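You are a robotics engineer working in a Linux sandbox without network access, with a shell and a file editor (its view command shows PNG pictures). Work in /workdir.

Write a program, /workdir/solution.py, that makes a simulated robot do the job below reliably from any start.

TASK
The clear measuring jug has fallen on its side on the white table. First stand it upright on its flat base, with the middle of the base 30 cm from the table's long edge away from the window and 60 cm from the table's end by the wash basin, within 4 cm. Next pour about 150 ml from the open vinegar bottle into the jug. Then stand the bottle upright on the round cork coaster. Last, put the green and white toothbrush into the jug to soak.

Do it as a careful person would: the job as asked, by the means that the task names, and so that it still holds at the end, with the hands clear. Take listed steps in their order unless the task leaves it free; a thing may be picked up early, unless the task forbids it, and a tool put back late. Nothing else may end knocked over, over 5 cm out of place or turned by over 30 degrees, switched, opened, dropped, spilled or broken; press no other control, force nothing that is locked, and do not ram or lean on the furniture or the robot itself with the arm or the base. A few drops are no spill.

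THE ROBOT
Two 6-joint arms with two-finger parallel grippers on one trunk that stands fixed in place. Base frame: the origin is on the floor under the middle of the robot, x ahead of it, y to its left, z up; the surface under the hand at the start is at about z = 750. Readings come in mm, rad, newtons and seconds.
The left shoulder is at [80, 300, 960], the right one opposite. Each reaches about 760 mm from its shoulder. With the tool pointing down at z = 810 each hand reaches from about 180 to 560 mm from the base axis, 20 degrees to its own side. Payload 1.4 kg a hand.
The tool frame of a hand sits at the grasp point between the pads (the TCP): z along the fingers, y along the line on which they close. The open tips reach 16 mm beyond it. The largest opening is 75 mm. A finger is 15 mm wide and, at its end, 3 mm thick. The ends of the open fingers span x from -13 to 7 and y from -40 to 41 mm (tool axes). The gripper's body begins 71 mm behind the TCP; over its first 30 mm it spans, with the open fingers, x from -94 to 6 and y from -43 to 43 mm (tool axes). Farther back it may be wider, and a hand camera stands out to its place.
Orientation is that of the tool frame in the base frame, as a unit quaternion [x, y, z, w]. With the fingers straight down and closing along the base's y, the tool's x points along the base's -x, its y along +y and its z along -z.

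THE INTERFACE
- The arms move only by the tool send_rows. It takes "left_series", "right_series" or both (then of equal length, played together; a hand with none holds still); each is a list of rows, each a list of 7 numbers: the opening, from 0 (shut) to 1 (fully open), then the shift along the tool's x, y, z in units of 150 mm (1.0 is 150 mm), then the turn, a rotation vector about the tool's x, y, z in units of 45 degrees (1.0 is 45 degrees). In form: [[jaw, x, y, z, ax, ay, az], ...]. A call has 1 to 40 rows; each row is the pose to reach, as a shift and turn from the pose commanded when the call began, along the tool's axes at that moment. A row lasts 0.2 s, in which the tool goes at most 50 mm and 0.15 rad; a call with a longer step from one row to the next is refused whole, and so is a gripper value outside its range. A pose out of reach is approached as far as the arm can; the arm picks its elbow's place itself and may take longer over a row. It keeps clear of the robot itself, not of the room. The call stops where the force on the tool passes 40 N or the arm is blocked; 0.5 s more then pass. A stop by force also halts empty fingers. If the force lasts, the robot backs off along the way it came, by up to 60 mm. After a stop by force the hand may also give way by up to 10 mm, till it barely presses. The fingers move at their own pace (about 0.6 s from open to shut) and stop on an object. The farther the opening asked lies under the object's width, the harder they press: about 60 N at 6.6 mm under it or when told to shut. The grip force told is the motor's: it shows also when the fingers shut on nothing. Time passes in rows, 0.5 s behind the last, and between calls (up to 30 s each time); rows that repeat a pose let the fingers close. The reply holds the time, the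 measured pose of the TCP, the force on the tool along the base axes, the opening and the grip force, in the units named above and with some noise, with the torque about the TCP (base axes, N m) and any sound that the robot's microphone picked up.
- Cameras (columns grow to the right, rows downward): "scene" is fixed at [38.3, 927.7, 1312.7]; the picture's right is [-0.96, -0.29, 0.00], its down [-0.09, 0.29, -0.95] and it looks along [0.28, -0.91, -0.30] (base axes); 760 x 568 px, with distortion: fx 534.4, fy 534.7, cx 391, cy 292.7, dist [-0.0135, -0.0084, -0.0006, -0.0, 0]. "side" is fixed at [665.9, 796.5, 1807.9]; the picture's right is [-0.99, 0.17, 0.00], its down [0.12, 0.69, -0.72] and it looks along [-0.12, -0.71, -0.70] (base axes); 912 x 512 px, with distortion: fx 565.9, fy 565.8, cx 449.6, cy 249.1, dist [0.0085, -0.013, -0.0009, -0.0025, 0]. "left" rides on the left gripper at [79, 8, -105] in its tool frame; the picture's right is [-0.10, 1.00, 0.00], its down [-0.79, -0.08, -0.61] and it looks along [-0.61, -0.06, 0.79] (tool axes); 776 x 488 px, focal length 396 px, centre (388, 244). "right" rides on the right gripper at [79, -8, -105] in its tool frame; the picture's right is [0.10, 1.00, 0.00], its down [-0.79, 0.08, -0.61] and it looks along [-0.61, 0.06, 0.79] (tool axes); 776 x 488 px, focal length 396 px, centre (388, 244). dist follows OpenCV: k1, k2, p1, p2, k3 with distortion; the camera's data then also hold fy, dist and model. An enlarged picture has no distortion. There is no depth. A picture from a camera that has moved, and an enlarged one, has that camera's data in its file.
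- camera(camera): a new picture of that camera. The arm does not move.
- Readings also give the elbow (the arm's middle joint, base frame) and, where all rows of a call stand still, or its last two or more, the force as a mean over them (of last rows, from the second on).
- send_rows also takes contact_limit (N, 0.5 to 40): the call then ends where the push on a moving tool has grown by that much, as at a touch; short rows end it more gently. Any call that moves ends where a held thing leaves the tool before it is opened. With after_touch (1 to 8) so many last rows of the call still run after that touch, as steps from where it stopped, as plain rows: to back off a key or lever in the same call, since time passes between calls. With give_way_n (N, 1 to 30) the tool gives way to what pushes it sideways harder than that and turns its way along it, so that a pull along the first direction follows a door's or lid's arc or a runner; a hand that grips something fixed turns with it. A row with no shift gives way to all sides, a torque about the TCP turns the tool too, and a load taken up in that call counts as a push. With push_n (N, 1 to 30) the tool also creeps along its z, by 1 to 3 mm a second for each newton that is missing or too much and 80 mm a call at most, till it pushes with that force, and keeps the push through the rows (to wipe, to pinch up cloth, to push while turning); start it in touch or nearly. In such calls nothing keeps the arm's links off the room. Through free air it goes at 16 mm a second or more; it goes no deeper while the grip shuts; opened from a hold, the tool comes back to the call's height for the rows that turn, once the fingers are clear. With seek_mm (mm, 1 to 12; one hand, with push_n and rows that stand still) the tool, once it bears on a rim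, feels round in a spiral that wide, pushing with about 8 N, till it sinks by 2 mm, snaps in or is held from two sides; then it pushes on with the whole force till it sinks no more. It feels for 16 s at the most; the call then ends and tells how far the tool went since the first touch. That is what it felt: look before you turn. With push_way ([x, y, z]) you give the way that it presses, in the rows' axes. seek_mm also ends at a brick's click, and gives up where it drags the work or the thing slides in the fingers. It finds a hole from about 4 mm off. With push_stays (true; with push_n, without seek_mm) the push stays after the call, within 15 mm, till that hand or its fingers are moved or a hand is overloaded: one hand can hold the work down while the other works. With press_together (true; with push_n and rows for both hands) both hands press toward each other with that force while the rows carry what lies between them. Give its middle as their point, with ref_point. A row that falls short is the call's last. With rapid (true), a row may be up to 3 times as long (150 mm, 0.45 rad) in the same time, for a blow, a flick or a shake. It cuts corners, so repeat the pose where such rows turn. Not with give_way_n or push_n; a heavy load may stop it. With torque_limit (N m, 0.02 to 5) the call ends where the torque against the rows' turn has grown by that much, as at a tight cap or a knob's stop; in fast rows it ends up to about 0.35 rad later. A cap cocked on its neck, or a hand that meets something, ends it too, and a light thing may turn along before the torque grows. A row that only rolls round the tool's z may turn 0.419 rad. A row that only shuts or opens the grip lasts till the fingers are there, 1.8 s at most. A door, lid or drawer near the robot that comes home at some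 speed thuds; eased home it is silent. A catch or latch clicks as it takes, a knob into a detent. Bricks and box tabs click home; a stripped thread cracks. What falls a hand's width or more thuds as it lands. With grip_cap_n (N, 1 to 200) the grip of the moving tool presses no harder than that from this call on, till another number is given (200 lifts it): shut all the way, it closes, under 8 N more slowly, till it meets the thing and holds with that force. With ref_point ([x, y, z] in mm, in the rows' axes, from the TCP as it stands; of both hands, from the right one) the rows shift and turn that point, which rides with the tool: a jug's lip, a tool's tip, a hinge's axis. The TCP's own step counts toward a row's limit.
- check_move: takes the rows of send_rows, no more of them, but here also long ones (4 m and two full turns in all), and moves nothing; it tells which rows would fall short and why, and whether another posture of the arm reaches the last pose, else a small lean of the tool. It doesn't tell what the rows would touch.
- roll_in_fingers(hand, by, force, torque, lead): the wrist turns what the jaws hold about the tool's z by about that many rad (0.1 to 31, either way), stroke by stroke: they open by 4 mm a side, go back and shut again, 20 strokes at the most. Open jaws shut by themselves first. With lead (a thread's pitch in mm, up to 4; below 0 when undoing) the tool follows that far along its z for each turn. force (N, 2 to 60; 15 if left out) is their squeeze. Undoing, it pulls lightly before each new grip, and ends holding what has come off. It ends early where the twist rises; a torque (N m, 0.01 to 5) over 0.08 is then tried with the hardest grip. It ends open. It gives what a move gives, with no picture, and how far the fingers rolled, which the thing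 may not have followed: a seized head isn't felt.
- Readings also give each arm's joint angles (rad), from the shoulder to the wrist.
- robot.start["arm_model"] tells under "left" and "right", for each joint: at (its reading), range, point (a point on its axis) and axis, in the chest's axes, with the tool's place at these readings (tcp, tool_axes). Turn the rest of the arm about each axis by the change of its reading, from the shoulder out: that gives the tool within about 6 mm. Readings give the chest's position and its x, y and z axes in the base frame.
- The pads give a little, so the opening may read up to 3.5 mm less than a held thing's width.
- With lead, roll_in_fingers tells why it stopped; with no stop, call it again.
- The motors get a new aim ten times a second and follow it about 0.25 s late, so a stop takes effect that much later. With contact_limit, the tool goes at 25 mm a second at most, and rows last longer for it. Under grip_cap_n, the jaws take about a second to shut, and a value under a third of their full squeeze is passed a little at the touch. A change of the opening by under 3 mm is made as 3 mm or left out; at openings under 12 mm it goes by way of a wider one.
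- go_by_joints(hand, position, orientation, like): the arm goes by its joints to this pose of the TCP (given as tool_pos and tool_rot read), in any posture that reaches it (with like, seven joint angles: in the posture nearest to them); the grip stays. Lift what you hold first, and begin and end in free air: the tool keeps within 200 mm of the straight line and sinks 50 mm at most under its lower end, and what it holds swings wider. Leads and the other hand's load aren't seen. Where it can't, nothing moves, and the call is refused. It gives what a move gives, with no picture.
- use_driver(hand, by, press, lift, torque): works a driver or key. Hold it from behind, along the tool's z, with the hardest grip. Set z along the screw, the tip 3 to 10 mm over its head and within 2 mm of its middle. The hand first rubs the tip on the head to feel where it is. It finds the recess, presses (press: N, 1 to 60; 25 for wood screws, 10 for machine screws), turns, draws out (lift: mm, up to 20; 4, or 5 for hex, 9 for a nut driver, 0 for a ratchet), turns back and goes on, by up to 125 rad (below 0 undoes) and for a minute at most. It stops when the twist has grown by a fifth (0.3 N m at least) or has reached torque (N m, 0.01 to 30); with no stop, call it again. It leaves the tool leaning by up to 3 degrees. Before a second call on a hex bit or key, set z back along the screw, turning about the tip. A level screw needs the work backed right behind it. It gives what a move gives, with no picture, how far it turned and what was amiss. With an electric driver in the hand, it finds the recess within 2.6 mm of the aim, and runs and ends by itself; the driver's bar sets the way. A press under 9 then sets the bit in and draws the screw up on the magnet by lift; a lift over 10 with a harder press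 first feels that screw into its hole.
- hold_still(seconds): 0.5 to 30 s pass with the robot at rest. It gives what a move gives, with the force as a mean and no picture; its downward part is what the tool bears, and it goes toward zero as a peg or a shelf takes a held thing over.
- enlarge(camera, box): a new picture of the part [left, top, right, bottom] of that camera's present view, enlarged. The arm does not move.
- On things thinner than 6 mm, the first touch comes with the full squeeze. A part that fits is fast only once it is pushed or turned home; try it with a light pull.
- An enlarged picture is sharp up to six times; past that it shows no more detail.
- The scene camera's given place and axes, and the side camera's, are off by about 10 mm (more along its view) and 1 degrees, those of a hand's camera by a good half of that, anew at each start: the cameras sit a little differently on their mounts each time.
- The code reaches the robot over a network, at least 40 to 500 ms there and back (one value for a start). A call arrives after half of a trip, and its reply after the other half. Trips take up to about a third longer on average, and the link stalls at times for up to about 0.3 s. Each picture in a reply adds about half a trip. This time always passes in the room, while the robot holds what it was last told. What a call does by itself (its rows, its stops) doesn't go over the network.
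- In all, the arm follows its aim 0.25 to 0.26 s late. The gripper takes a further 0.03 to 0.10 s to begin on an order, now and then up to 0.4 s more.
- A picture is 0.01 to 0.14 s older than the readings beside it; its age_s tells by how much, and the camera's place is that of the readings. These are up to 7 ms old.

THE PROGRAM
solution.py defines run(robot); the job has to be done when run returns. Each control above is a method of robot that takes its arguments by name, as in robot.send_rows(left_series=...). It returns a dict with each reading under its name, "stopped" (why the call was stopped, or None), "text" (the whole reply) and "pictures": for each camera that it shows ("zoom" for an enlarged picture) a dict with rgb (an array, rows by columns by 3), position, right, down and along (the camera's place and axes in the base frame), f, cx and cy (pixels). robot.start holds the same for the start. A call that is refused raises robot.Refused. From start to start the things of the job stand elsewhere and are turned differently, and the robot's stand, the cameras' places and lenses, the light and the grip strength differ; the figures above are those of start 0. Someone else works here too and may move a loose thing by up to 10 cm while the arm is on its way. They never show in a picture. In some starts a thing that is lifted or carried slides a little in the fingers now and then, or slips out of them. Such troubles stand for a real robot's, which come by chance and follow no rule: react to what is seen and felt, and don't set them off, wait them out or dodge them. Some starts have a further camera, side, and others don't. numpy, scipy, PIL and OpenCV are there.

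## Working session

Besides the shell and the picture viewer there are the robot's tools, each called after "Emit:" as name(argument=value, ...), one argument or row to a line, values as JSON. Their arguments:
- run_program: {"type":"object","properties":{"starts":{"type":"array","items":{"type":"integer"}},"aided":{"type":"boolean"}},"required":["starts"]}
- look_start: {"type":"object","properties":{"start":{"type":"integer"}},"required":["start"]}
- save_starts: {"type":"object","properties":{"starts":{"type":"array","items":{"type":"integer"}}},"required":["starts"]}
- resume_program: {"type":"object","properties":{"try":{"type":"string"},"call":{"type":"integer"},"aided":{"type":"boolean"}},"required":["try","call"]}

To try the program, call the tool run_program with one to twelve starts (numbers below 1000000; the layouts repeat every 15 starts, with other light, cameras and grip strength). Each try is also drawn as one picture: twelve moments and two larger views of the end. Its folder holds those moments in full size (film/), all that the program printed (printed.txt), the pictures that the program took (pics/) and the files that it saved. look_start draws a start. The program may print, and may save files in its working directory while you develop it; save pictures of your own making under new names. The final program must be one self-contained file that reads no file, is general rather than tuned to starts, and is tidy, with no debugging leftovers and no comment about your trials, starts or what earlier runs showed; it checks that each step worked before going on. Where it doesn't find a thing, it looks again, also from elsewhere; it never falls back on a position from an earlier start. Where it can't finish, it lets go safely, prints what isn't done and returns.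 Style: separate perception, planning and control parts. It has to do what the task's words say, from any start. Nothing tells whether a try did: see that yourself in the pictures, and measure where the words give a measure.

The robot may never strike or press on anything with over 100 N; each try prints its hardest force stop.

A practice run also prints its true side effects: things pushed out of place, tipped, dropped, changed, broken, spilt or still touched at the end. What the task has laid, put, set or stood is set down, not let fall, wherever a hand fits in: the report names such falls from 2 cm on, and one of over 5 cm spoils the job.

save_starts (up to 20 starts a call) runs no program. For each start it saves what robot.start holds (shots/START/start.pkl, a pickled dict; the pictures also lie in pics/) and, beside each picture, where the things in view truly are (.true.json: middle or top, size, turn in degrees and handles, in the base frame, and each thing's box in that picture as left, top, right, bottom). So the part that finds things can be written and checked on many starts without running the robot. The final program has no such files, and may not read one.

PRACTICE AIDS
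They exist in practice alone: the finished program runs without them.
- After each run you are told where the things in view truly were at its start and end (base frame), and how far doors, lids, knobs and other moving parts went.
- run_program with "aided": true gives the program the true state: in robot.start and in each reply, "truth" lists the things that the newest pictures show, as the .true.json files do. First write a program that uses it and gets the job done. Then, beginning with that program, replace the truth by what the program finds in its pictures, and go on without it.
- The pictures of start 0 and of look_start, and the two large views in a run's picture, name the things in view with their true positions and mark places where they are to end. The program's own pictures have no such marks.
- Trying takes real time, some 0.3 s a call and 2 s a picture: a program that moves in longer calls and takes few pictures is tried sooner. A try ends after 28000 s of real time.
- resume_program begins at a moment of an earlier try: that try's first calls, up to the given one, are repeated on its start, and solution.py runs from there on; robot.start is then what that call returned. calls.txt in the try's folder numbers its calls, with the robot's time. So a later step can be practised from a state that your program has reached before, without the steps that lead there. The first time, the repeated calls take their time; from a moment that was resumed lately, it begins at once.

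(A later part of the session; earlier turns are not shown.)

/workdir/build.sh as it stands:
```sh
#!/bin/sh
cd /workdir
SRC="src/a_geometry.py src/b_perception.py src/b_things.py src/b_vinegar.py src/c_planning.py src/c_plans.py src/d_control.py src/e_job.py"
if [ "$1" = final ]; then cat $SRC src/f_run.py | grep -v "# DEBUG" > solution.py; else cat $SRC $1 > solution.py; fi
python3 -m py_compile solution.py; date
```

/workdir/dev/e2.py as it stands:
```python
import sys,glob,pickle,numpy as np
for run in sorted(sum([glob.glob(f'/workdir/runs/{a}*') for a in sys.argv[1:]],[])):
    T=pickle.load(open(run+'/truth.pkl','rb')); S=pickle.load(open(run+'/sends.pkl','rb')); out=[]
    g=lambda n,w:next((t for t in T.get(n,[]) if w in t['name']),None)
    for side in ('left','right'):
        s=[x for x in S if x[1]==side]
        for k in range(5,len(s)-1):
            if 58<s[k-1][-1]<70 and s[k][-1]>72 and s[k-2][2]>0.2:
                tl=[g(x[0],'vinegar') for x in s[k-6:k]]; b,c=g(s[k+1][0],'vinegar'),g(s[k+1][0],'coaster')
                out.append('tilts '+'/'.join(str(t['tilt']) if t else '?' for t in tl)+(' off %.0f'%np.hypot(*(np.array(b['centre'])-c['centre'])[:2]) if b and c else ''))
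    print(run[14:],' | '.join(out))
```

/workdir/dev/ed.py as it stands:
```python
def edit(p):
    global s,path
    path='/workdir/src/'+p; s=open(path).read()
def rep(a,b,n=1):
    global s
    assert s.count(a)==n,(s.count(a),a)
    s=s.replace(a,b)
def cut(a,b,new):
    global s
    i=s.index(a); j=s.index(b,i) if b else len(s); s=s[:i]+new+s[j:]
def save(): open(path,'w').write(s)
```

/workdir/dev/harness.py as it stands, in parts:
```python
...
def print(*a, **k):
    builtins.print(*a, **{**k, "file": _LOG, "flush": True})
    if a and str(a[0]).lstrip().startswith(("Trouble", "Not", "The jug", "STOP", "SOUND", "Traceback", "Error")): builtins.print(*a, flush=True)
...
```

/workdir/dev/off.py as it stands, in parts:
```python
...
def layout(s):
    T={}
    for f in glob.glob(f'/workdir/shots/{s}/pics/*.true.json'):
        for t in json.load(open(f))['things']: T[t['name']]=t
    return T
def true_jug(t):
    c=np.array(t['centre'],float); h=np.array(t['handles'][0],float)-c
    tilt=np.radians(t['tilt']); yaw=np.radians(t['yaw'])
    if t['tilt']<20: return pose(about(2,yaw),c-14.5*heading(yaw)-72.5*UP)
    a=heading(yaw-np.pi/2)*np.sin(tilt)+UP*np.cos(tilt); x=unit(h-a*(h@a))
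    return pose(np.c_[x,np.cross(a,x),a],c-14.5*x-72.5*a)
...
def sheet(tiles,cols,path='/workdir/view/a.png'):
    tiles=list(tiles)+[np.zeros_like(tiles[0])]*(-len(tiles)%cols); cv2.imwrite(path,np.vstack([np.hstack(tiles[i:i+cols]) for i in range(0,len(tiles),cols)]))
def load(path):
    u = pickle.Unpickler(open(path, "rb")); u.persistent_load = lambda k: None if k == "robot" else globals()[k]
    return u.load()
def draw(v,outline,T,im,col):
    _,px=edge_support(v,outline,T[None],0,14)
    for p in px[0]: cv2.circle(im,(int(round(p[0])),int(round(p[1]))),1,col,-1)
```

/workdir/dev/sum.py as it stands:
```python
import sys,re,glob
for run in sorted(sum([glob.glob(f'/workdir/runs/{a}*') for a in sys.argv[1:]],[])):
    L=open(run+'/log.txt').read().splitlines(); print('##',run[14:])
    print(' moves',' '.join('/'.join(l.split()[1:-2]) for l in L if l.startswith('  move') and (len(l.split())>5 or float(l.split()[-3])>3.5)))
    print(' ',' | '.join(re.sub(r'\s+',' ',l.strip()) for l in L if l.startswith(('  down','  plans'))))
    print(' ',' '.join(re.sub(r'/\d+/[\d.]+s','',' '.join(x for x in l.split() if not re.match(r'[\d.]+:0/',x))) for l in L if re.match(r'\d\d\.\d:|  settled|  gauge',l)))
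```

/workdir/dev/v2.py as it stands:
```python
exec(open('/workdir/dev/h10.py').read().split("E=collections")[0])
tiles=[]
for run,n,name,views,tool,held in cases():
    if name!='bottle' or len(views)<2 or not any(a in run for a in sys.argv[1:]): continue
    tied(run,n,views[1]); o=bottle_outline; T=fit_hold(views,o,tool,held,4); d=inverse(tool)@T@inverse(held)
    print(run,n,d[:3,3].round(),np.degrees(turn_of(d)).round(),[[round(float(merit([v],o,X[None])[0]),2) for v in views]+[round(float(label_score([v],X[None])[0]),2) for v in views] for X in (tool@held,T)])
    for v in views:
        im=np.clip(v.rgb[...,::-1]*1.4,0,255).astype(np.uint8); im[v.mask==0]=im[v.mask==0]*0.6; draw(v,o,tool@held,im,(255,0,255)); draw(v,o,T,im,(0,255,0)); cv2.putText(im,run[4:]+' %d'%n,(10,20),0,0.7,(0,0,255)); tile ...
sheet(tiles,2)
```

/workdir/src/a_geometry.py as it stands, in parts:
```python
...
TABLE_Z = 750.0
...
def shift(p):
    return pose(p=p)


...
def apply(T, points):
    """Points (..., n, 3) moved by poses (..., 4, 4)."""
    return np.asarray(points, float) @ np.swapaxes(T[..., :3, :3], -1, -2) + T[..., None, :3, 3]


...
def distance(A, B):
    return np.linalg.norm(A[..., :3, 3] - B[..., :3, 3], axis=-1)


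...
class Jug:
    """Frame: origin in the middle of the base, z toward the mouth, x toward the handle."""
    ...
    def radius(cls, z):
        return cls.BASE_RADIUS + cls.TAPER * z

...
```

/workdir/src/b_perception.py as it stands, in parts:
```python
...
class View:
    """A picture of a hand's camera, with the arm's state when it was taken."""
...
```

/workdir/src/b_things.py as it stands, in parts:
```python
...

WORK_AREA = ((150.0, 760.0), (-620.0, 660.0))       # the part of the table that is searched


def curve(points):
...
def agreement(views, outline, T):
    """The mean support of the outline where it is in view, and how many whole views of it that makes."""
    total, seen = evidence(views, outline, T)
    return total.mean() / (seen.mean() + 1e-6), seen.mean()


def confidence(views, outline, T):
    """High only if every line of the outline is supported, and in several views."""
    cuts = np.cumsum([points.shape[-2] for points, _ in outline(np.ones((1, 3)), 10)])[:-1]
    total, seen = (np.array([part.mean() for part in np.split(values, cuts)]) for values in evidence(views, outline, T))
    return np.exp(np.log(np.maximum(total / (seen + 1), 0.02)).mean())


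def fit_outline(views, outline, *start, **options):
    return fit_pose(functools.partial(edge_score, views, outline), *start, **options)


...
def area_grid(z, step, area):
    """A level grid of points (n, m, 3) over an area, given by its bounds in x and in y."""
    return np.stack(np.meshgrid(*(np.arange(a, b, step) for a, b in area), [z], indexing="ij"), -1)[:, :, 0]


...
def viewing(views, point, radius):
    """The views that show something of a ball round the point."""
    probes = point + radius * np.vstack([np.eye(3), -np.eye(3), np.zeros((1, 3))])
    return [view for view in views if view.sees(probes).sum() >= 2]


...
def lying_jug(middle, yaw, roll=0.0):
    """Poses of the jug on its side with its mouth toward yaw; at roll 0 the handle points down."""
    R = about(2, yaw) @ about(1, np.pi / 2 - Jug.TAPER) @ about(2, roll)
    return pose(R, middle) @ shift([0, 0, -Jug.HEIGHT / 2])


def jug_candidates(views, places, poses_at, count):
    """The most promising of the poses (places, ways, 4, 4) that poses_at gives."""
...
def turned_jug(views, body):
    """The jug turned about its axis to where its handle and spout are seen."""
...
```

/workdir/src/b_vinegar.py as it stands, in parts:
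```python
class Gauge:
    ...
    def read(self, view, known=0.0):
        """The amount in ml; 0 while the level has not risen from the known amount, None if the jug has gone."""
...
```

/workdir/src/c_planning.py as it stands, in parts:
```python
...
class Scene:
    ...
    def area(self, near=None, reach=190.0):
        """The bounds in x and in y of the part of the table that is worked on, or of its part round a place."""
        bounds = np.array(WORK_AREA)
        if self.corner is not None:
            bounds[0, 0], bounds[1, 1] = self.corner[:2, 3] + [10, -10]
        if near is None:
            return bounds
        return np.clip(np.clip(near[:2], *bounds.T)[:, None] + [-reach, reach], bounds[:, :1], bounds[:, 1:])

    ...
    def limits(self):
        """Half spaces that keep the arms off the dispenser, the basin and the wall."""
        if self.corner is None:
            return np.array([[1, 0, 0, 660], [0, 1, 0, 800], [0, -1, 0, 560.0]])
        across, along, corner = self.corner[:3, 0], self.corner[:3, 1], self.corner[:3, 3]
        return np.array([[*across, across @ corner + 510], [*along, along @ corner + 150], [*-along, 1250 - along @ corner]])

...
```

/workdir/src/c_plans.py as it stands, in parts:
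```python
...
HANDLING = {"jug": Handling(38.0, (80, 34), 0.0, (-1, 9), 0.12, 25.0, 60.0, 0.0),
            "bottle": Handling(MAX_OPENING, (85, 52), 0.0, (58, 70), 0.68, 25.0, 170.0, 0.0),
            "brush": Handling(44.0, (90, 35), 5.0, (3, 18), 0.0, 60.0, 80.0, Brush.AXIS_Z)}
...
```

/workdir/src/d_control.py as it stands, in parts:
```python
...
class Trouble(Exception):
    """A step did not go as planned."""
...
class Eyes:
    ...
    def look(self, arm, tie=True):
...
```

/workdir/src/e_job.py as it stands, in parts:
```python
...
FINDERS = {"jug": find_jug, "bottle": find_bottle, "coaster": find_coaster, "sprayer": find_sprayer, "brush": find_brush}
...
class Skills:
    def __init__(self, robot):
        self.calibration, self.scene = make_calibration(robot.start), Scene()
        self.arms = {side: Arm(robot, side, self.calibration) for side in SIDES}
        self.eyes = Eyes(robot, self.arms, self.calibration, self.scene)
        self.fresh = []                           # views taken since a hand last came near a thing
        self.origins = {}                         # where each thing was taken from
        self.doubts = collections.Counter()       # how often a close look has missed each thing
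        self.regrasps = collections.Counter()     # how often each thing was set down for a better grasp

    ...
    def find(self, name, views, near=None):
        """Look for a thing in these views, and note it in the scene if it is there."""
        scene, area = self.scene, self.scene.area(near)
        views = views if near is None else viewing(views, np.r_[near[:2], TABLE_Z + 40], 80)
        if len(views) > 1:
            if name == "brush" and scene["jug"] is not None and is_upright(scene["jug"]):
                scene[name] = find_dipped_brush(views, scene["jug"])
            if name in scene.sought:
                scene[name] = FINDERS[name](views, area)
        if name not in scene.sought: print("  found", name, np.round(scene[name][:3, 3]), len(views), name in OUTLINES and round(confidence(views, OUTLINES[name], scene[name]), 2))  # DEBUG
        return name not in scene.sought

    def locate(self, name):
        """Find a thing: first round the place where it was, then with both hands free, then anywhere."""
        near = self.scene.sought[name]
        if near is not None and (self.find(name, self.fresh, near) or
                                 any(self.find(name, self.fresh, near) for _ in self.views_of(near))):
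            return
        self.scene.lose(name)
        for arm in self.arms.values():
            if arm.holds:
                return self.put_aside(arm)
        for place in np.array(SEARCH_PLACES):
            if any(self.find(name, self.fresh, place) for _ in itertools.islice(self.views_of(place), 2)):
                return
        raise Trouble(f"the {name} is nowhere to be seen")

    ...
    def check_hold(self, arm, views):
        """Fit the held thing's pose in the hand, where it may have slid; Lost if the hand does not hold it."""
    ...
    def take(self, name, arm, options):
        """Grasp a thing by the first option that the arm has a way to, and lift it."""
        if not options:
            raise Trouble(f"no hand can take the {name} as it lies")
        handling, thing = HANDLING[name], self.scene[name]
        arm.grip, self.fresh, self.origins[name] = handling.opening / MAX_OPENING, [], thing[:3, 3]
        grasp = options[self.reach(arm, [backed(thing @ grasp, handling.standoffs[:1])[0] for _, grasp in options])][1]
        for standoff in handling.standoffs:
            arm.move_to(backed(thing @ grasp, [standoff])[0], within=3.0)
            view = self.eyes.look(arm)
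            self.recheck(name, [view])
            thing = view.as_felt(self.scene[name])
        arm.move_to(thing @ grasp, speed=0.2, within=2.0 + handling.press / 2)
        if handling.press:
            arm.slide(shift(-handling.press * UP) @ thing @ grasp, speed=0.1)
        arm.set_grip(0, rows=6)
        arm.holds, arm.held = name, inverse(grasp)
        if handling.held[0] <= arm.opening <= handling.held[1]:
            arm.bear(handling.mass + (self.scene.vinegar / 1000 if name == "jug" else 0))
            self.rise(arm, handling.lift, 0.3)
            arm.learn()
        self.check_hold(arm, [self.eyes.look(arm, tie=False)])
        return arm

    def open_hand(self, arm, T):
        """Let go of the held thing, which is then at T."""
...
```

Emit:
run_program(
  starts=[34,35,36,37,47],
  aided=true,
)

```text
start 34: the program ran to its end; ended at 549 s after 234 calls; force stops 0; side effects: none; picture: runs/030_start34/film.png
truly, at the start (base frame, mm): measuring jug middle [423.0, -83.0, 798.0], turned -81.0 degrees; white table top [720.0, -40.0, 750.0], turned -90.0 degrees; vinegar bottle middle [446.0, 303.0, 866.0], turned -60.0 degrees; coaster middle [535.0, 468.0, 753.0], turned -92.0 degrees; old toothbrush middle [269.0, -183.0, 758.0], turned 80.0 degrees; spray bottle middle [515.0, -246.0, 885.0], turned -20.0 degrees; spray bottle trigger middle [480.0, -234.0, 975.0], turned to -0.0 degrees (shut 0.0, open 20.0); lid middle [330.0, 394.0, 759.0], turned -90.0 degrees; dry dropping middle [611.0, 378.0, 752.0], turned -35.0 degrees; dispenser plug middle [670.0, -575.0, 930.0], turned 180.0 degrees; bar of soap middle [649.0, -20.0, 765.0], turned -90.0 degrees
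truly, at the end (base frame, mm): measuring jug middle [513.0, 109.0, 822.0], turned 22.0 degrees; white table top [720.0, -40.0, 750.0], turned -90.0 degrees; vinegar bottle middle [536.0, 455.0, 872.0], turned -73.0 degrees; coaster middle [538.0, 469.0, 753.0], turned -93.0 degrees; old toothbrush middle [507.0, 110.0, 838.0], turned -119.0 degrees; spray bottle trigger middle [480.0, -234.0, 975.0], turned to -0.0 degrees (shut 0.0, open 20.0); spray bottle middle [515.0, -246.0, 885.0], turned -20.0 degrees; lid middle [330.0, 394.0, 759.0], turned -90.0 degrees
truly, parts that move: spray bottle trigger turns from 0 (shut) to 20 (open) degrees: -0 at the start, -0 to -0 on the way, -0 at the end; blue cold water paddle turns from 0 (shut) to 20 (open) degrees: -0 at the start, -0 to -0 on the way, -0 at the end; red hot water paddle turns from 0 (shut) to 20 (open) degrees: -0 at the start, -0 to -0 on the way, -0 at the end
The jug holds about 158 ml.

start 35: the program ran to its end; ended at 627 s after 225 calls; force stops 0; side effects: none; picture: runs/030_start35/film.png
truly, at the start (base frame, mm): measuring jug middle [473.0, -183.0, 798.0], turned -81.0 degrees; white table top [770.0, -140.0, 750.0], turned -90.0 degrees; vinegar bottle middle [382.0, 142.0, 866.0], turned 14.0 degrees; coaster middle [441.0, 279.0, 753.0], turned 55.0 degrees; old toothbrush middle [364.0, -400.0, 758.0], turned 114.0 degrees; spray bottle middle [485.0, -420.0, 885.0], turned -20.0 degrees; lid middle [299.0, 220.0, 759.0], turned -90.0 degrees; dry dropping middle [661.0, 278.0, 752.0], turned -35.0 degrees; bar of soap middle [699.0, -120.0, 765.0], turned -90.0 degrees; blue cold water paddle middle [800.0, 298.0, 950.0], turned to -0.0 degrees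 (shut 0.0, open 20.0); red hot water paddle middle [804.0, 401.0, 950.0], turned to -0.0 degrees (shut 0.0, open 20.0)
truly, at the end (base frame, mm): measuring jug middle [564.0, 4.0, 822.0], turned 20.0 degrees; white table top [770.0, -140.0, 750.0], turned -90.0 degrees; vinegar bottle middle [446.0, 279.0, 872.0], turned 44.0 degrees; coaster middle [446.0, 279.0, 753.0], turned 55.0 degrees; old toothbrush middle [545.0, 8.0, 837.0], turned -60.0 degrees; spray bottle middle [485.0, -420.0, 885.0], turned -20.0 degrees; lid middle [299.0, 220.0, 759.0], turned -90.0 degrees
truly, parts that move: blue cold water paddle turns from 0 (shut) to 20 (open) degrees: -0 at the start, -0 to -0 on the way, -0 at the end; red hot water paddle turns from 0 (shut) to 20 (open) degrees: -0 at the start, -0 to -0 on the way, -0 at the end; spray bottle trigger turns from 0 (shut) to 20 (open) degrees: -0 at the start, -0 to -0 on the way, -0 at the end
The jug holds about 153 ml.

start 36: the program ran to its end; ended at 279 s after 121 calls; force stops 0; side effects: none; picture: runs/030_start36/film.png
truly, at the start (base frame, mm): measuring jug middle [371.0, -126.0, 803.0], turned -90.0 degrees; white table top [670.0, -90.0, 750.0], turned -90.0 degrees; vinegar bottle middle [376.0, 342.0, 866.0], turned 152.0 degrees; coaster middle [494.0, 325.0, 753.0], turned 168.0 degrees; old toothbrush middle [317.0, -120.0, 758.0], turned 142.0 degrees; spray bottle trigger middle [430.0, -309.0, 975.0], turned to -0.0 degrees (shut 0.0, open 20.0); spray bottle middle [465.0, -321.0, 885.0], turned -20.0 degrees; dry dropping middle [561.0, 328.0, 752.0], turned -35.0 degrees; blue cold water paddle middle [700.0, 348.0, 950.0], turned to -0.0 degrees (shut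 0.0, open 20.0); lid middle [280.0, 319.0, 759.0], turned -90.0 degrees; dry dropping middle [706.0, 273.0, 751.0], turned -155.0 degrees; red hot water paddle middle [704.0, 451.0, 950.0], turned to -0.0 degrees (shut 0.0, open 20.0); drip tray grille middle [732.0, 402.0, 778.0], turned -92.0 degrees; bar of soap middle [599.0, -70.0, 765.0], turned -90.0 degrees; drip tray middle [732.0, 402.0, 768.0], turned -92.0 degrees; dry dropping middle [600.0, -24.0, 751.0], turned -110.0 degrees
truly, at the end (base frame, mm): measuring jug middle [371.0, -126.0, 803.0], turned -90.0 degrees; white table top [670.0, -90.0, 750.0], turned -90.0 degrees; vinegar bottle middle [376.0, 342.0, 866.0], turned 152.0 degrees; coaster middle [494.0, 325.0, 753.0], turned 168.0 degrees; old toothbrush middle [317.0, -120.0, 758.0], turned 142.0 degrees; spray bottle trigger middle [430.0, -309.0, 975.0], turned to -0.0 degrees (shut 0.0, open 20.0); spray bottle middle [465.0, -321.0, 885.0], turned -20.0 degrees; blue cold water paddle middle [700.0, 348.0, 950.0], turned to -0.0 degrees (shut 0.0, open 20.0); lid middle [280.0, 319.0, 759.0], turned -90.0 degrees
truly, parts that move: spray bottle trigger turns from 0 (shut) to 20 (open) degrees: -0 at the start, -0 to -0 on the way, -0 at the end; blue cold water paddle turns from 0 (shut) to 20 (open) degrees: -0 at the start, -0 to -0 on the way, -0 at the end; red hot water paddle turns from 0 (shut) to 20 (open) degrees: -0 at the start, -0 to -0 on the way, -0 at the end
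Trouble: no hand can take the jug as it lies
Trouble: no hand can take the jug as it lies
Trouble: no hand can take the jug as it lies
Trouble: no hand can take the jug as it lies
Trouble: no hand can take the jug as it lies
Not done: the jug is not in its place
Not done: the vinegar is not poured
Not done: the bottle is not on the coaster
Not done: the toothbrush is not in the jug
The jug holds about 0 ml.

start 37: the program ran to its end; ended at 581 s after 245 calls; force stops 0; side effects: none; picture: runs/030_start37/film.png
truly, at the start (base frame, mm): measuring jug middle [473.0, -283.0, 798.0], turned -81.0 degrees; white table top [770.0, -240.0, 750.0], turned -90.0 degrees; vinegar bottle middle [345.0, 30.0, 866.0], turned -10.0 degrees; coaster middle [471.0, 245.0, 753.0], turned 5.0 degrees; old toothbrush middle [299.0, -281.0, 758.0], turned 60.0 degrees; spray bottle trigger middle [457.0, -508.0, 975.0], turned to -0.0 degrees (shut 0.0, open 20.0); lid middle [306.0, 120.0, 759.0], turned -90.0 degrees; spray bottle middle [492.0, -520.0, 885.0], turned -20.0 degrees; dry dropping middle [661.0, 178.0, 752.0], turned -35.0 degrees; bar of soap middle [699.0, -220.0, 765.0], turned -90.0 degrees; red hot water paddle middle [804.0, 301.0, 950.0], turned to -0.0 degrees (shut 0.0, open 20.0); blue cold water paddle middle [800.0, 198.0, 950.0], turned to -0.0 degrees (shut 0.0, open 20.0)
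truly, at the end (base frame, mm): measuring jug middle [557.0, -96.0, 822.0], turned 1.0 degrees; white table top [770.0, -240.0, 750.0], turned -90.0 degrees; vinegar bottle middle [468.0, 242.0, 872.0], turned 20.0 degrees; coaster middle [475.0, 245.0, 753.0], turned 5.0 degrees; old toothbrush middle [529.0, -100.0, 833.0], turned 1.0 degrees; spray bottle trigger middle [457.0, -508.0, 975.0], turned to -0.0 degrees (shut 0.0, open 20.0)
truly, parts that move: spray bottle trigger turns from 0 (shut) to 20 (open) degrees: -0 at the start, -0 to -0 on the way, -0 at the end; red hot water paddle turns from 0 (shut) to 20 (open) degrees: -0 at the start, -0 to -0 on the way, -0 at the end; blue cold water paddle turns from 0 (shut) to 20 (open) degrees: -0 at the start, -0 to -0 on the way, -0 at the end
Trouble: the brush is no longer where it was
The jug holds about 149 ml.

start 47: the program ran to its end; ended at 535 s after 224 calls; force stops 0; side effects: none; picture: runs/030_start47/film.png
truly, at the start (base frame, mm): measuring jug middle [423.0, -133.0, 798.0], turned -81.0 degrees; white table top [720.0, -90.0, 750.0], turned -90.0 degrees; vinegar bottle middle [527.0, 193.0, 866.0], turned 83.0 degrees; coaster middle [482.0, 493.0, 753.0], turned -82.0 degrees; old toothbrush middle [288.0, -209.0, 758.0], turned -63.0 degrees; lid middle [330.0, 323.0, 759.0], turned -90.0 degrees; spray bottle trigger middle [480.0, -305.0, 975.0], turned to -0.0 degrees (shut 0.0, open 20.0); spray bottle middle [515.0, -317.0, 885.0], turned -20.0 degrees; dry dropping middle [611.0, 328.0, 752.0], turned -35.0 degrees; blue cold water paddle middle [750.0, 348.0, 950.0], turned to -0.0 degrees (shut 0.0, open 20.0); red hot water paddle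 middle [754.0, 451.0, 950.0], turned to -0.0 degrees (shut 0.0, open 20.0); drip tray grille middle [782.0, 402.0, 778.0], turned -92.0 degrees; drip tray middle [782.0, 402.0, 768.0], turned -92.0 degrees; bar of soap middle [649.0, -70.0, 765.0], turned -90.0 degrees
truly, at the end (base frame, mm): measuring jug middle [514.0, 53.0, 822.0], turned 18.0 degrees; white table top [720.0, -90.0, 750.0], turned -90.0 degrees; vinegar bottle middle [489.0, 496.0, 872.0], turned 132.0 degrees; coaster middle [485.0, 495.0, 753.0], turned -82.0 degrees; old toothbrush middle [501.0, 58.0, 838.0], turned -101.0 degrees; spray bottle trigger middle [480.0, -305.0, 975.0], turned to -0.0 degrees (shut 0.0, open 20.0); spray bottle middle [515.0, -317.0, 885.0], turned -20.0 degrees; lid middle [330.0, 323.0, 759.0], turned -90.0 degrees
truly, parts that move: spray bottle trigger turns from 0 (shut) to 20 (open) degrees: -0 at the start, -0 to -0 on the way, -0 at the end; blue cold water paddle turns from 0 (shut) to 20 (open) degrees: -0 at the start, -0 to -0 on the way, -0 at the end; red hot water paddle turns from 0 (shut) to 20 (open) degrees: -0 at the start, -0 to -0 on the way, -0 at the end
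The jug holds about 152 ml.
```

```bash
cd /workdir; cat runs/030_start36/log.txt | cut -c1-160 | head -40; python3 dev/sum.py 030; python3 dev/e2.py 030; grep -h "plans jug" runs/02[5-9]*/log.txt runs/030*/log.txt | awk '{printf "%s%s ", $3,$4}'
```

```text
  found jug [778.  44. 799.] 15 0.33
  found bottle [361. 345. 749.] 15 0.34
  found coaster [479. 330. 750.] 15 0.47
  found sprayer [ 462. -320.  750.] 15 False
== stand_jug: call 56, t 106, cpu 52, mem 387
  plans jug [-1.0, -1.0]
Trouble: no hand can take the jug as it lies
  found jug [772.  55. 811.] 2 0.33
  found bottle [360. 345. 750.] 2 0.4
  found coaster [479. 331. 750.] 2 0.28
== stand_jug: call 72, t 168, cpu 63, mem 387
  plans jug [-1.0, -1.0]
Trouble: no hand can take the jug as it lies
  found jug [673. 122. 808.] 2 0.21
  found bottle [360. 345. 750.] 2 0.41
  found coaster [479. 331. 750.] 3 0.32
== stand_jug: call 88, t 202, cpu 75, mem 387
  plans jug [-1.0, -1.0]
Trouble: no hand can take the jug as it lies
  found jug [774.  55. 808.] 2 0.3
  found bottle [360. 345. 750.] 3 0.42
  found coaster [478. 331. 750.] 4 0.37
== stand_jug: call 104, t 237, cpu 87, mem 387
  plans jug [-1.0, -1.0]
Trouble: no hand can take the jug as it lies
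  found jug [768. 199. 804.] 2 0.32
  found bottle [360. 345. 750.] 2 0.4
  found coaster [479. 331. 750.] 3 0.32
== stand_jug: call 120, t 271, cpu 99, mem 387
  plans jug [-1.0, -1.0]
Trouble: no hand can take the jug as it lies
== finish: call 120, t 271, cpu 100, mem 387
Not done: the jug is not in its place
Not done: the vinegar is not poured
Not done: the bottle is not on the coaster
Not done: the toothbrush is not in the jug
The jug holds about 0 ml.
## 030_start34
 moves 2.8/4.5/3.1/5.5
  plans jug [1.3, -1.0] | down [-0.1 -0.8 -1. ] 0.2 | plans bottle [1.3, -1.0] | down [5.5 2.2 2.3] 1.4 | plans brush [-1.0, 1.06]
  gauge 0.51 2.25 85.0:15 85.7:40 86.9:66 88.2:89 89.0:118 89.2:121 89.6:139 settled 158 load 0.73
## 030_start35
 moves 
  plans jug [1.3, -1.0] | down [ 0.2 0.5 -2. ] 0.3 | plans bottle [1.07, 0.68] | down [ 4.7 -1.6 2.7] 1.1 | plans brush [-1.0, 0.84]
  gauge 0.72 2.75 87.0:42 88.3:78 89.7:102 90.4:130 90.6:146 settled 153 load 0.60
## 030_start36
 moves 
  plans jug [-1.0, -1.0] | plans jug [-1.0, -1.0] | plans jug [-1.0, -1.0] | plans jug [-1.0, -1.0] | plans jug [-1.0, -1.0]
  
## 030_start37
 moves 6.8/8.3/4.3 4.2/4.3/4.6/2.9
  plans jug [1.3, -1.0] | down [ 0.4 -0.6 -0.2] 0.3 | plans bottle [1.3, 0.91] | down [3.2 0.1 0.7] 0.8 | plans brush [-1.0, 1.3] | plans brush [-1.0, 1.3]
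  gauge 0.67 2.75 83.0:15 83.8:39 85.1:77 86.3:107 86.6:113 87.2:141 settled 149 load 0.65
## 030_start47
 moves 4.6
  plans jug [1.3, -1.0] | down [-0.3 -1.1 -1.7] 0.1 | plans bottle [1.3, -1.0] | down [4.1 3.4 2. ] 1.2 | plans brush [0.83, 1.21]
  gauge 0.56 2.5 81.0:15 81.8:48 83.1:67 84.3:88 85.2:103 85.8:131 85.9:149 settled 152 load 0.68
030_start34 tilts 1/2/2/6/6/6 off 13
030_start35 tilts 1/2/2/1/2/2 off 0
030_start36 
030_start37 tilts 3/4/4/2/1/1 off 8
030_start47 tilts 3/1/1/1/2/2 off 4
[1.3,-1.0] [1.01,-1.0] [1.3,-1.0] [1.3,-1.0] [1.3,-1.0] [1.3,-1.0] [1.3,-1.0] [1.3,-1.0] [1.3,0.17] [1.3,-1.0] [1.3,-1.0] [1.3,1.3] [1.3,-1.0] [1.3,-1.0] [1.3,-1.0] [1.3,-1.0] [1.3,-1.0] [1.3,-1.0] [1.3,1.3] [1.03,-1.0] [1.23,-1.0] [1.3,-1.0] [1.3,-1.0] [1.3,-1.0] [-1.0,-1.0] [-1.0,-1.0] [-1.0,-1.0] [-1.0,-1.0] [-1.0,-1.0] [1.3,-1.0] [1.3,-1.0] 
```

```bash
cd /workdir && cat > dev/j1.py <<'EOF'
exec(open('/workdir/dev/off.py').read())
def survey(run):
    job,_=load(sorted(glob.glob(f'/workdir/runs/{run}/cp_*.pkl'),key=lambda f:int(f.split('_')[-1][:-4]))[0]); return job,job.calibration.views[:15]
if __name__=='__main__':
    run=sys.argv[1]; job,views=survey(run); area=job.scene.area(); print(area,job.scene.corner[:3,3])
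    true=true_jug(layout(int(run.split('start')[1])%15)['measuring jug']); pivot=(0,0,72.5); print('true',apply(true,[pivot]),true[:3,2])
    yaws=np.radians(np.arange(0,360,12)); places=area_grid(TABLE_Z+Jug.radius(pivot[2])+2,10.0,area).reshape(-1,3)
    lying=jug_candidates(views,places,lambda p:lying_jug(p[:,None],yaws),12)
    for S in list(lying)+[true]:
        useful=viewing(views,apply(S,[pivot])[0],50); T=fit_outline(useful,jug_body,S,[0.03,0.03,0.08,6,6,2.5],pivot)
        print(apply(S,[pivot])[0].round(),S[:3,2],apply(T,[pivot])[0].round(),T[:3,2],np.round(agreement(useful,jug_body,T),2),round(confidence(views,jug_body,T),2), round(confidence(views,jug_outline,turned_jug(views,T)),2))
    tiles=[]
    for v in views:
        im=v.rgb[...,::-1].copy(); draw(v,jug_body,T,im,(0,255,0)); draw(v,jug_body,job.scene['jug'],im,(0,0,255)); tiles.append(cv2.resize(im,(388,244),interpolation=cv2.INTER_AREA))
    sheet(tiles,4)
EOF
python3 dev/j1.py 030_start36
```

```text
[[ 138.25  760.  ]
 [-620.    637.43]] [128.25 647.43 750.  ]
true [[ 371.79 -112.67  808.65]] [-0.99 -0.    0.14]
[748. 120. 807.] [-0.1   0.99  0.07] [767. 116. 808.] [-0.14  0.98  0.13] [0.45 2.49] 0.26 0.33
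[758. 130. 807.] [ 0.1  -0.99  0.07] [765. 132. 807.] [ 0.14 -0.99  0.09] [0.45 2.41] 0.2 0.27
[718. 430. 807.] [0.31 0.95 0.07] [722. 426. 807.] [0.33 0.94 0.06] [0.28 4.39] 0.18 0.17
[718. 340. 807.] [-0.1   0.99  0.07] [718. 341. 806.] [-0.03  1.   -0.02] [0.34 3.84] 0.14 0.19
[708. 360. 807.] [ 0.1  -0.99  0.07] [715. 361. 806.] [ 0.06 -0.99  0.13] [0.3  3.68] 0.14 0.18
[708. 390. 807.] [0.31 0.95 0.07] [703. 387. 808.] [ 0.4   0.92 -0.02] [0.28 4.03] 0.19 0.17
[728. 450. 807.] [-0.31 -0.95  0.07] [727. 451. 808.] [-0.31 -0.94  0.11] [0.25 4.47] 0.13 0.14
[708. 390. 807.] [-0.1  -0.99  0.07] [712. 380. 808.] [-0.07 -0.99  0.16] [0.27 4.01] 0.12 0.16
[ 368. -110.  807.] [-1.    0.    0.07] [ 366. -108.  808.] [-0.99 -0.07  0.14] [0.43 5.61] 0.37 0.34
[758. 480. 807.] [-0.81  0.59  0.07] [758. 475. 806.] [-0.77  0.64  0.02] [0.24 4.03] 0.16 0.18
[ 758. -620.  807.] [ 0.98 -0.21  0.07] [ 769. -630.  807.] [ 0.99 -0.15  0.04] [0.3  4.08] 0.2 0.24
[718. 280. 807.] [0.1  0.99 0.07] [718. 278. 808.] [0.12 0.99 0.12] [0.22 3.57] 0.11 0.12
[ 372. -113.  809.] [-0.99 -0.    0.14] [ 366. -109.  807.] [-0.99 -0.07  0.14] [0.43 5.62] 0.36 0.34
```

View /workdir/view/a.png

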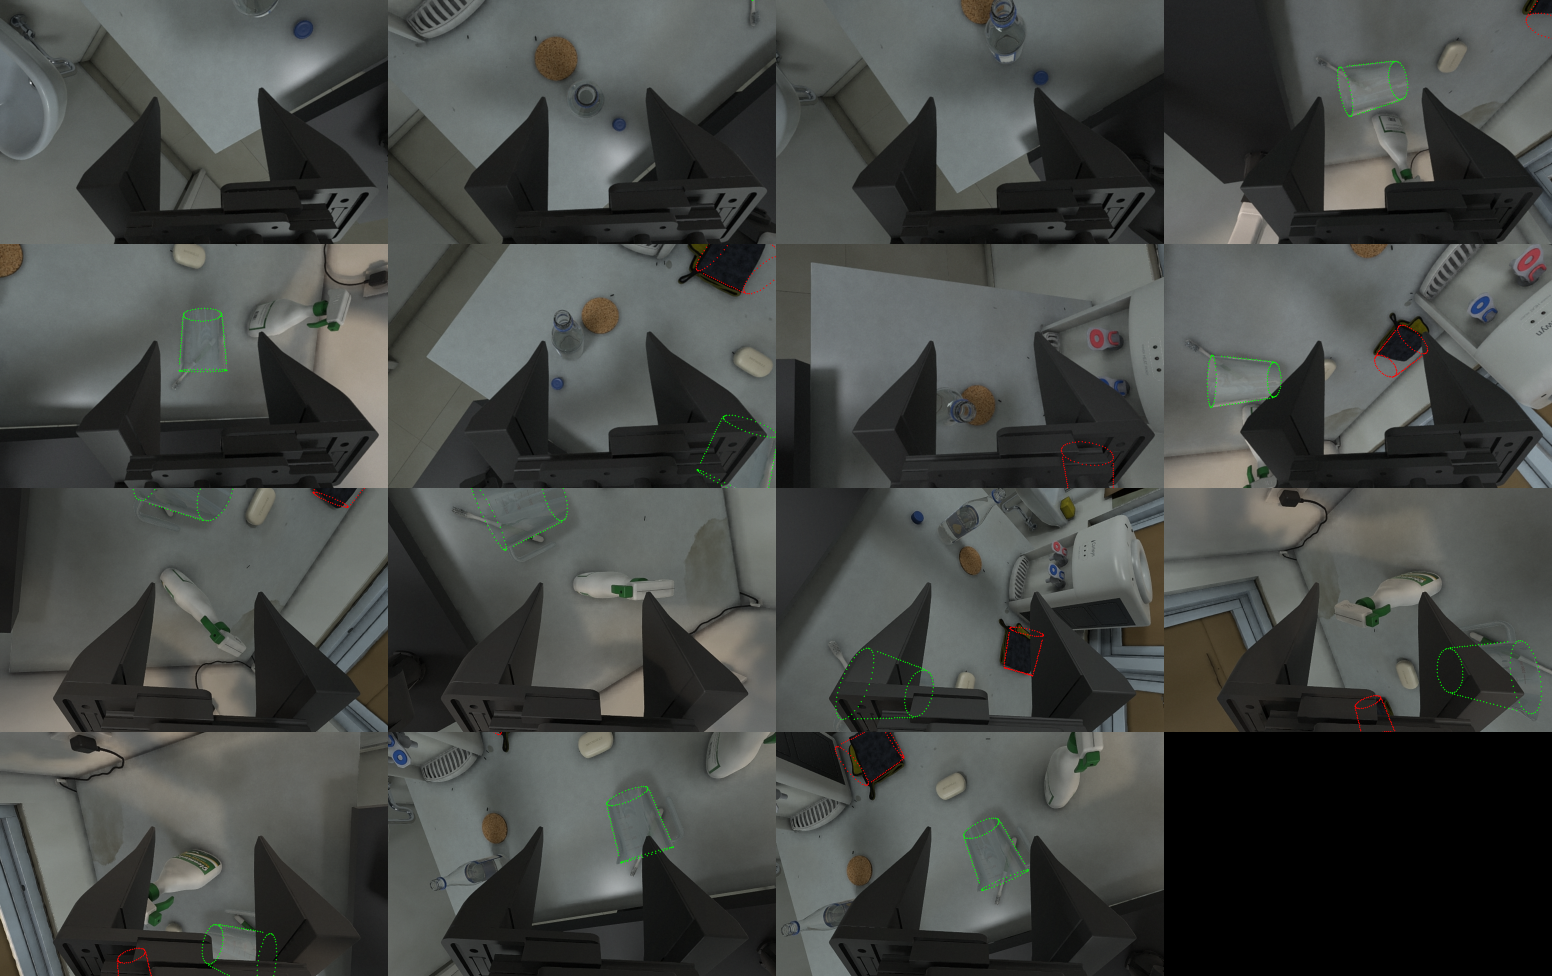

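```bash
cd /workdir && cat > /tmp/p.py <<'EOF'
exec(open('/workdir/dev/ed.py').read())
edit('c_planning.py')
rep('''            bounds[0, 0], bounds[1, 1] = self.corner[:2, 3] + [10, -10]
''','''            bounds[0], bounds[1, 1] = self.corner[0, 3] + np.array([10, WORK_DEPTH]), self.corner[1, 3] - 10
''')
rep("across @ corner + 510]","across @ corner + WORK_DEPTH]")
save()
edit('b_things.py')
rep('''# the part of the table that is searched
''','''# the part of the table that is searched
WORK_DEPTH = 510.0                                  # from the near edge; behind that stands the water dispenser
''')
save()
EOF
python3 /tmp/p.py; cat > dev/j2.py <<'EOF'
exec(open('/workdir/dev/j1.py').read().split('\nif __name__')[0])
runs=[r.split('/')[-1] for r in sorted(glob.glob('/workdir/runs/02[6-9]*')+glob.glob('/workdir/runs/03*'))][int(sys.argv[1])::2]
for run in runs:
    job,views=survey(run); area=job.scene.area(); t0=time.time()
    true=true_jug(layout(int(run.split('start')[1])%15)['measuring jug']); pivot=(0,0,72.5)
    yaws=np.radians(np.arange(0,360,12)); places=area_grid(TABLE_Z+Jug.radius(pivot[2])+2,10.0,area).reshape(-1,3)
    lying=jug_candidates(views,places,lambda p:lying_jug(p[:,None],yaws),10)
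    places=area_grid(TABLE_Z+pivot[2],6.0,area).reshape(-1,3); standing=jug_candidates(views,places,lambda p:shift(p[:,None]-pivot),3)
    good,bad=[],[]
    for k,S in enumerate(list(lying)+list(standing)):
        useful=viewing(views,apply(S,[pivot])[0],50); T=fit_outline(useful,jug_body,S,[0.03,0.03,0.08,6,6,2.5] if k<10 else [0,0,0,5,5,0],pivot)
        ok=np.linalg.norm(apply(T,[[0,0,0],[0,0,145]])-apply(true,[[0,0,0],[0,0,145]]),axis=1).max()<30
        (good if ok else bad).append((round(float(confidence(views,jug_body,T)),2),k,round(float(agreement(useful,jug_body,T)[0]),2),apply(T,[pivot])[0,:2].round().astype(int).tolist()))
    print(run,'true',good[:1] and good[0][:3],'false',max(bad),'%.0fs'%(time.time()-t0),flush=True); View.DERIVED.clear()
EOF
(python3 dev/j2.py 0 > /tmp/j0 & python3 dev/j2.py 1 > /tmp/j1; wait); sort /tmp/j0 /tmp/j1
```

```text
026_start16 true (0.46, 0, 0.5) false (0.24, 2, 0.28, [458, -168]) 18s
026_start18 true (0.33, 0, 0.38) false (0.22, 1, 0.28, [368, -124]) 21s
026_start19 true (0.44, 0, 0.49) false (0.24, 1, 0.34, [411, -86]) 21s
026_start20 true (0.37, 0, 0.43) false (0.17, 11, 0.2, [402, 147]) 20s
026_start21 true (0.36, 0, 0.42) false (0.17, 1, 0.27, [360, -107]) 21s
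027_start22 true (0.38, 0, 0.43) false (0.16, 11, 0.17, [367, 44]) 20s
027_start23 true (0.51, 0, 0.58) false (0.26, 1, 0.36, [409, -174]) 22s
027_start24 true (0.44, 0, 0.48) false (0.23, 8, 0.28, [460, -72]) 21s
027_start26 true (0.38, 1, 0.41) false (0.16, 4, 0.24, [730, 383]) 21s
027_start27 true (0.39, 0, 0.44) false (0.2, 6, 0.29, [421, -155]) 19s
028_start23 true (0.52, 0, 0.58) false (0.29, 1, 0.37, [409, -174]) 25s
028_start25 true (0.34, 0, 0.38) false (0.15, 9, 0.24, [416, -79]) 23s
028_start28 true (0.45, 0, 0.48) false (0.23, 2, 0.27, [458, -178]) 25s
028_start30 true (0.3, 0, 0.35) false (0.14, 2, 0.2, [407, -130]) 26s
029_start32 true (0.4, 0, 0.47) false (0.21, 1, 0.28, [407, -120]) 27s
029_start38 true (0.44, 0, 0.49) false (0.22, 1, 0.31, [408, -170]) 26s
030_start34 true (0.36, 0, 0.41) false (0.2, 1, 0.28, [413, -86]) 23s
030_start36 true (0.37, 0, 0.43) false (0.16, 1, 0.27, [362, -107]) 19s
030_start47 true (0.38, 0, 0.43) false (0.21, 1, 0.28, [409, -116]) 14sTraceback (most recent call last):
  File "/workdir/dev/j2.py", line 11, in <module>
    useful=viewing(views,apply(S,[pivot])[0],50); T=fit_outline(useful,jug_body,S,[0.03,0.03,0.08,6,6,2.5] if k<10 else [0,0,0,5,5,0],pivot)
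                                                    ~~~~~~~~~~~^^^^^^^^^^^^^^^^^^^^^^^^^^^^^^^^^^^^^^^^^^^^^^^^^^^^^^^^^^^^^^^^^^^^^^^^^^^^^
  File "sol", line 684, in fit_outline
  File "sol", line 704, in fit_pose
AttributeError: 'int' object has no attribute 'max'
```

```bash
cd /workdir && cat > /tmp/p.py <<'EOF'
exec(open('/workdir/dev/ed.py').read())
edit('e_job.py')
rep('''        self.regrasps = collections.Counter() ''','''        self.failures = collections.defaultdict(list)      # the poses at which each thing could not be taken
        self.regrasps = collections.Counter() ''')
rep('''        """Look for a thing in these views, and note it in the scene if it is there."""''','''        """Look for a thing in these views and note it in the scene, unless taking it there has failed three times."""''')
rep('''                scene[name] = FINDERS[name](views, area)
''','''                T = FINDERS[name](views, area)
                if T is not None and sum(distance(T, tried) < 160 for tried in self.failures[name]) < 3:
                    scene[name] = T
''')
rep('''        raise Trouble(f"the {name} is nowhere to be seen")''','''        self.failures[name].clear()
        raise Trouble(f"the {name} is nowhere to be seen")''')
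rep('''        if not options:
            raise Trouble(f"no hand can take the {name} as it lies")
        handling, thing = HANDLING[name], self.scene[name]
''','''        handling, thing = HANDLING[name], self.scene[name]
        self.failures[name].append(thing)
        if not options:
            raise Trouble(f"no hand can take the {name} as it lies")
''')
rep('''        self.check_hold(arm, [self.eyes.look(arm, tie=False)])
        return arm
''','''        self.check_hold(arm, [self.eyes.look(arm, tie=False)])
        self.failures[name].clear()
        return arm
''')
save()
EOF
python3 /tmp/p.py; ./build.sh "dev/harness.py dev/r_full.py"; sed -n '/put_bottle/,/soak_brush/p' runs/030_start34/log.txt | cut -c1-100;  python3 dev/v2.py 030_start34 026_start19 027_start22; cat dev/simall.sh
```

```text
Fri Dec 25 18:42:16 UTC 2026
== put_bottle: call 153, t 344, cpu 97, mem 387
  move 2.3 load 0.58
  hold bottle True [ 0. -2.  3.] [-1. -6.  2.] 0.54 63.0
  recheck coaster [ 2.  -1.3  0. ] 0.64 1.0
  move 1.0 load 0.58
  down [5.5 2.2 2.3] 1.4
  found bottle [540. 444. 754.] 2 0.32
  found coaster [542. 458. 750.] 2 0.17
  found brush [ 260. -191.  755.] 2 0.51
== soak_brush: call 187, t 432, cpu 112, mem 387
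026_start19 155 [12.  1. -9.] [-0. -0.  1.] [[-0.02, -0.08, -0.04, -0.02], [0.1, 0.23, 0.32, 0.25]]
027_start22 154 [12.  1.  0.] [-1. -6.  1.] [[0.05, 0.15, 0.05, 0.05], [0.1, 0.2, 0.03, 0.0]]
030_start34 160 [ 0. -1.  4.] [-0. -4.  1.] [[0.01, 0.09, 0.15, 0.12], [0.1, 0.17, 0.3, 0.21]]
#!/bin/bash
export OMP_NUM_THREADS=1 OPENBLAS_NUM_THREADS=1
A=(); B=(); i=0; for a in "$@"; do if ((i++%2)); then B+=($a); else A+=($a); fi; done
python3 dev/sim.py "${A[@]}" > /tmp/a.txt 2>&1 & python3 dev/sim.py "${B[@]}" > /tmp/b.txt 2>&1; wait
cat /tmp/a.txt /tmp/b.txt | sort -n | sed 's/Trouble: //g' | cut -c1-300
```

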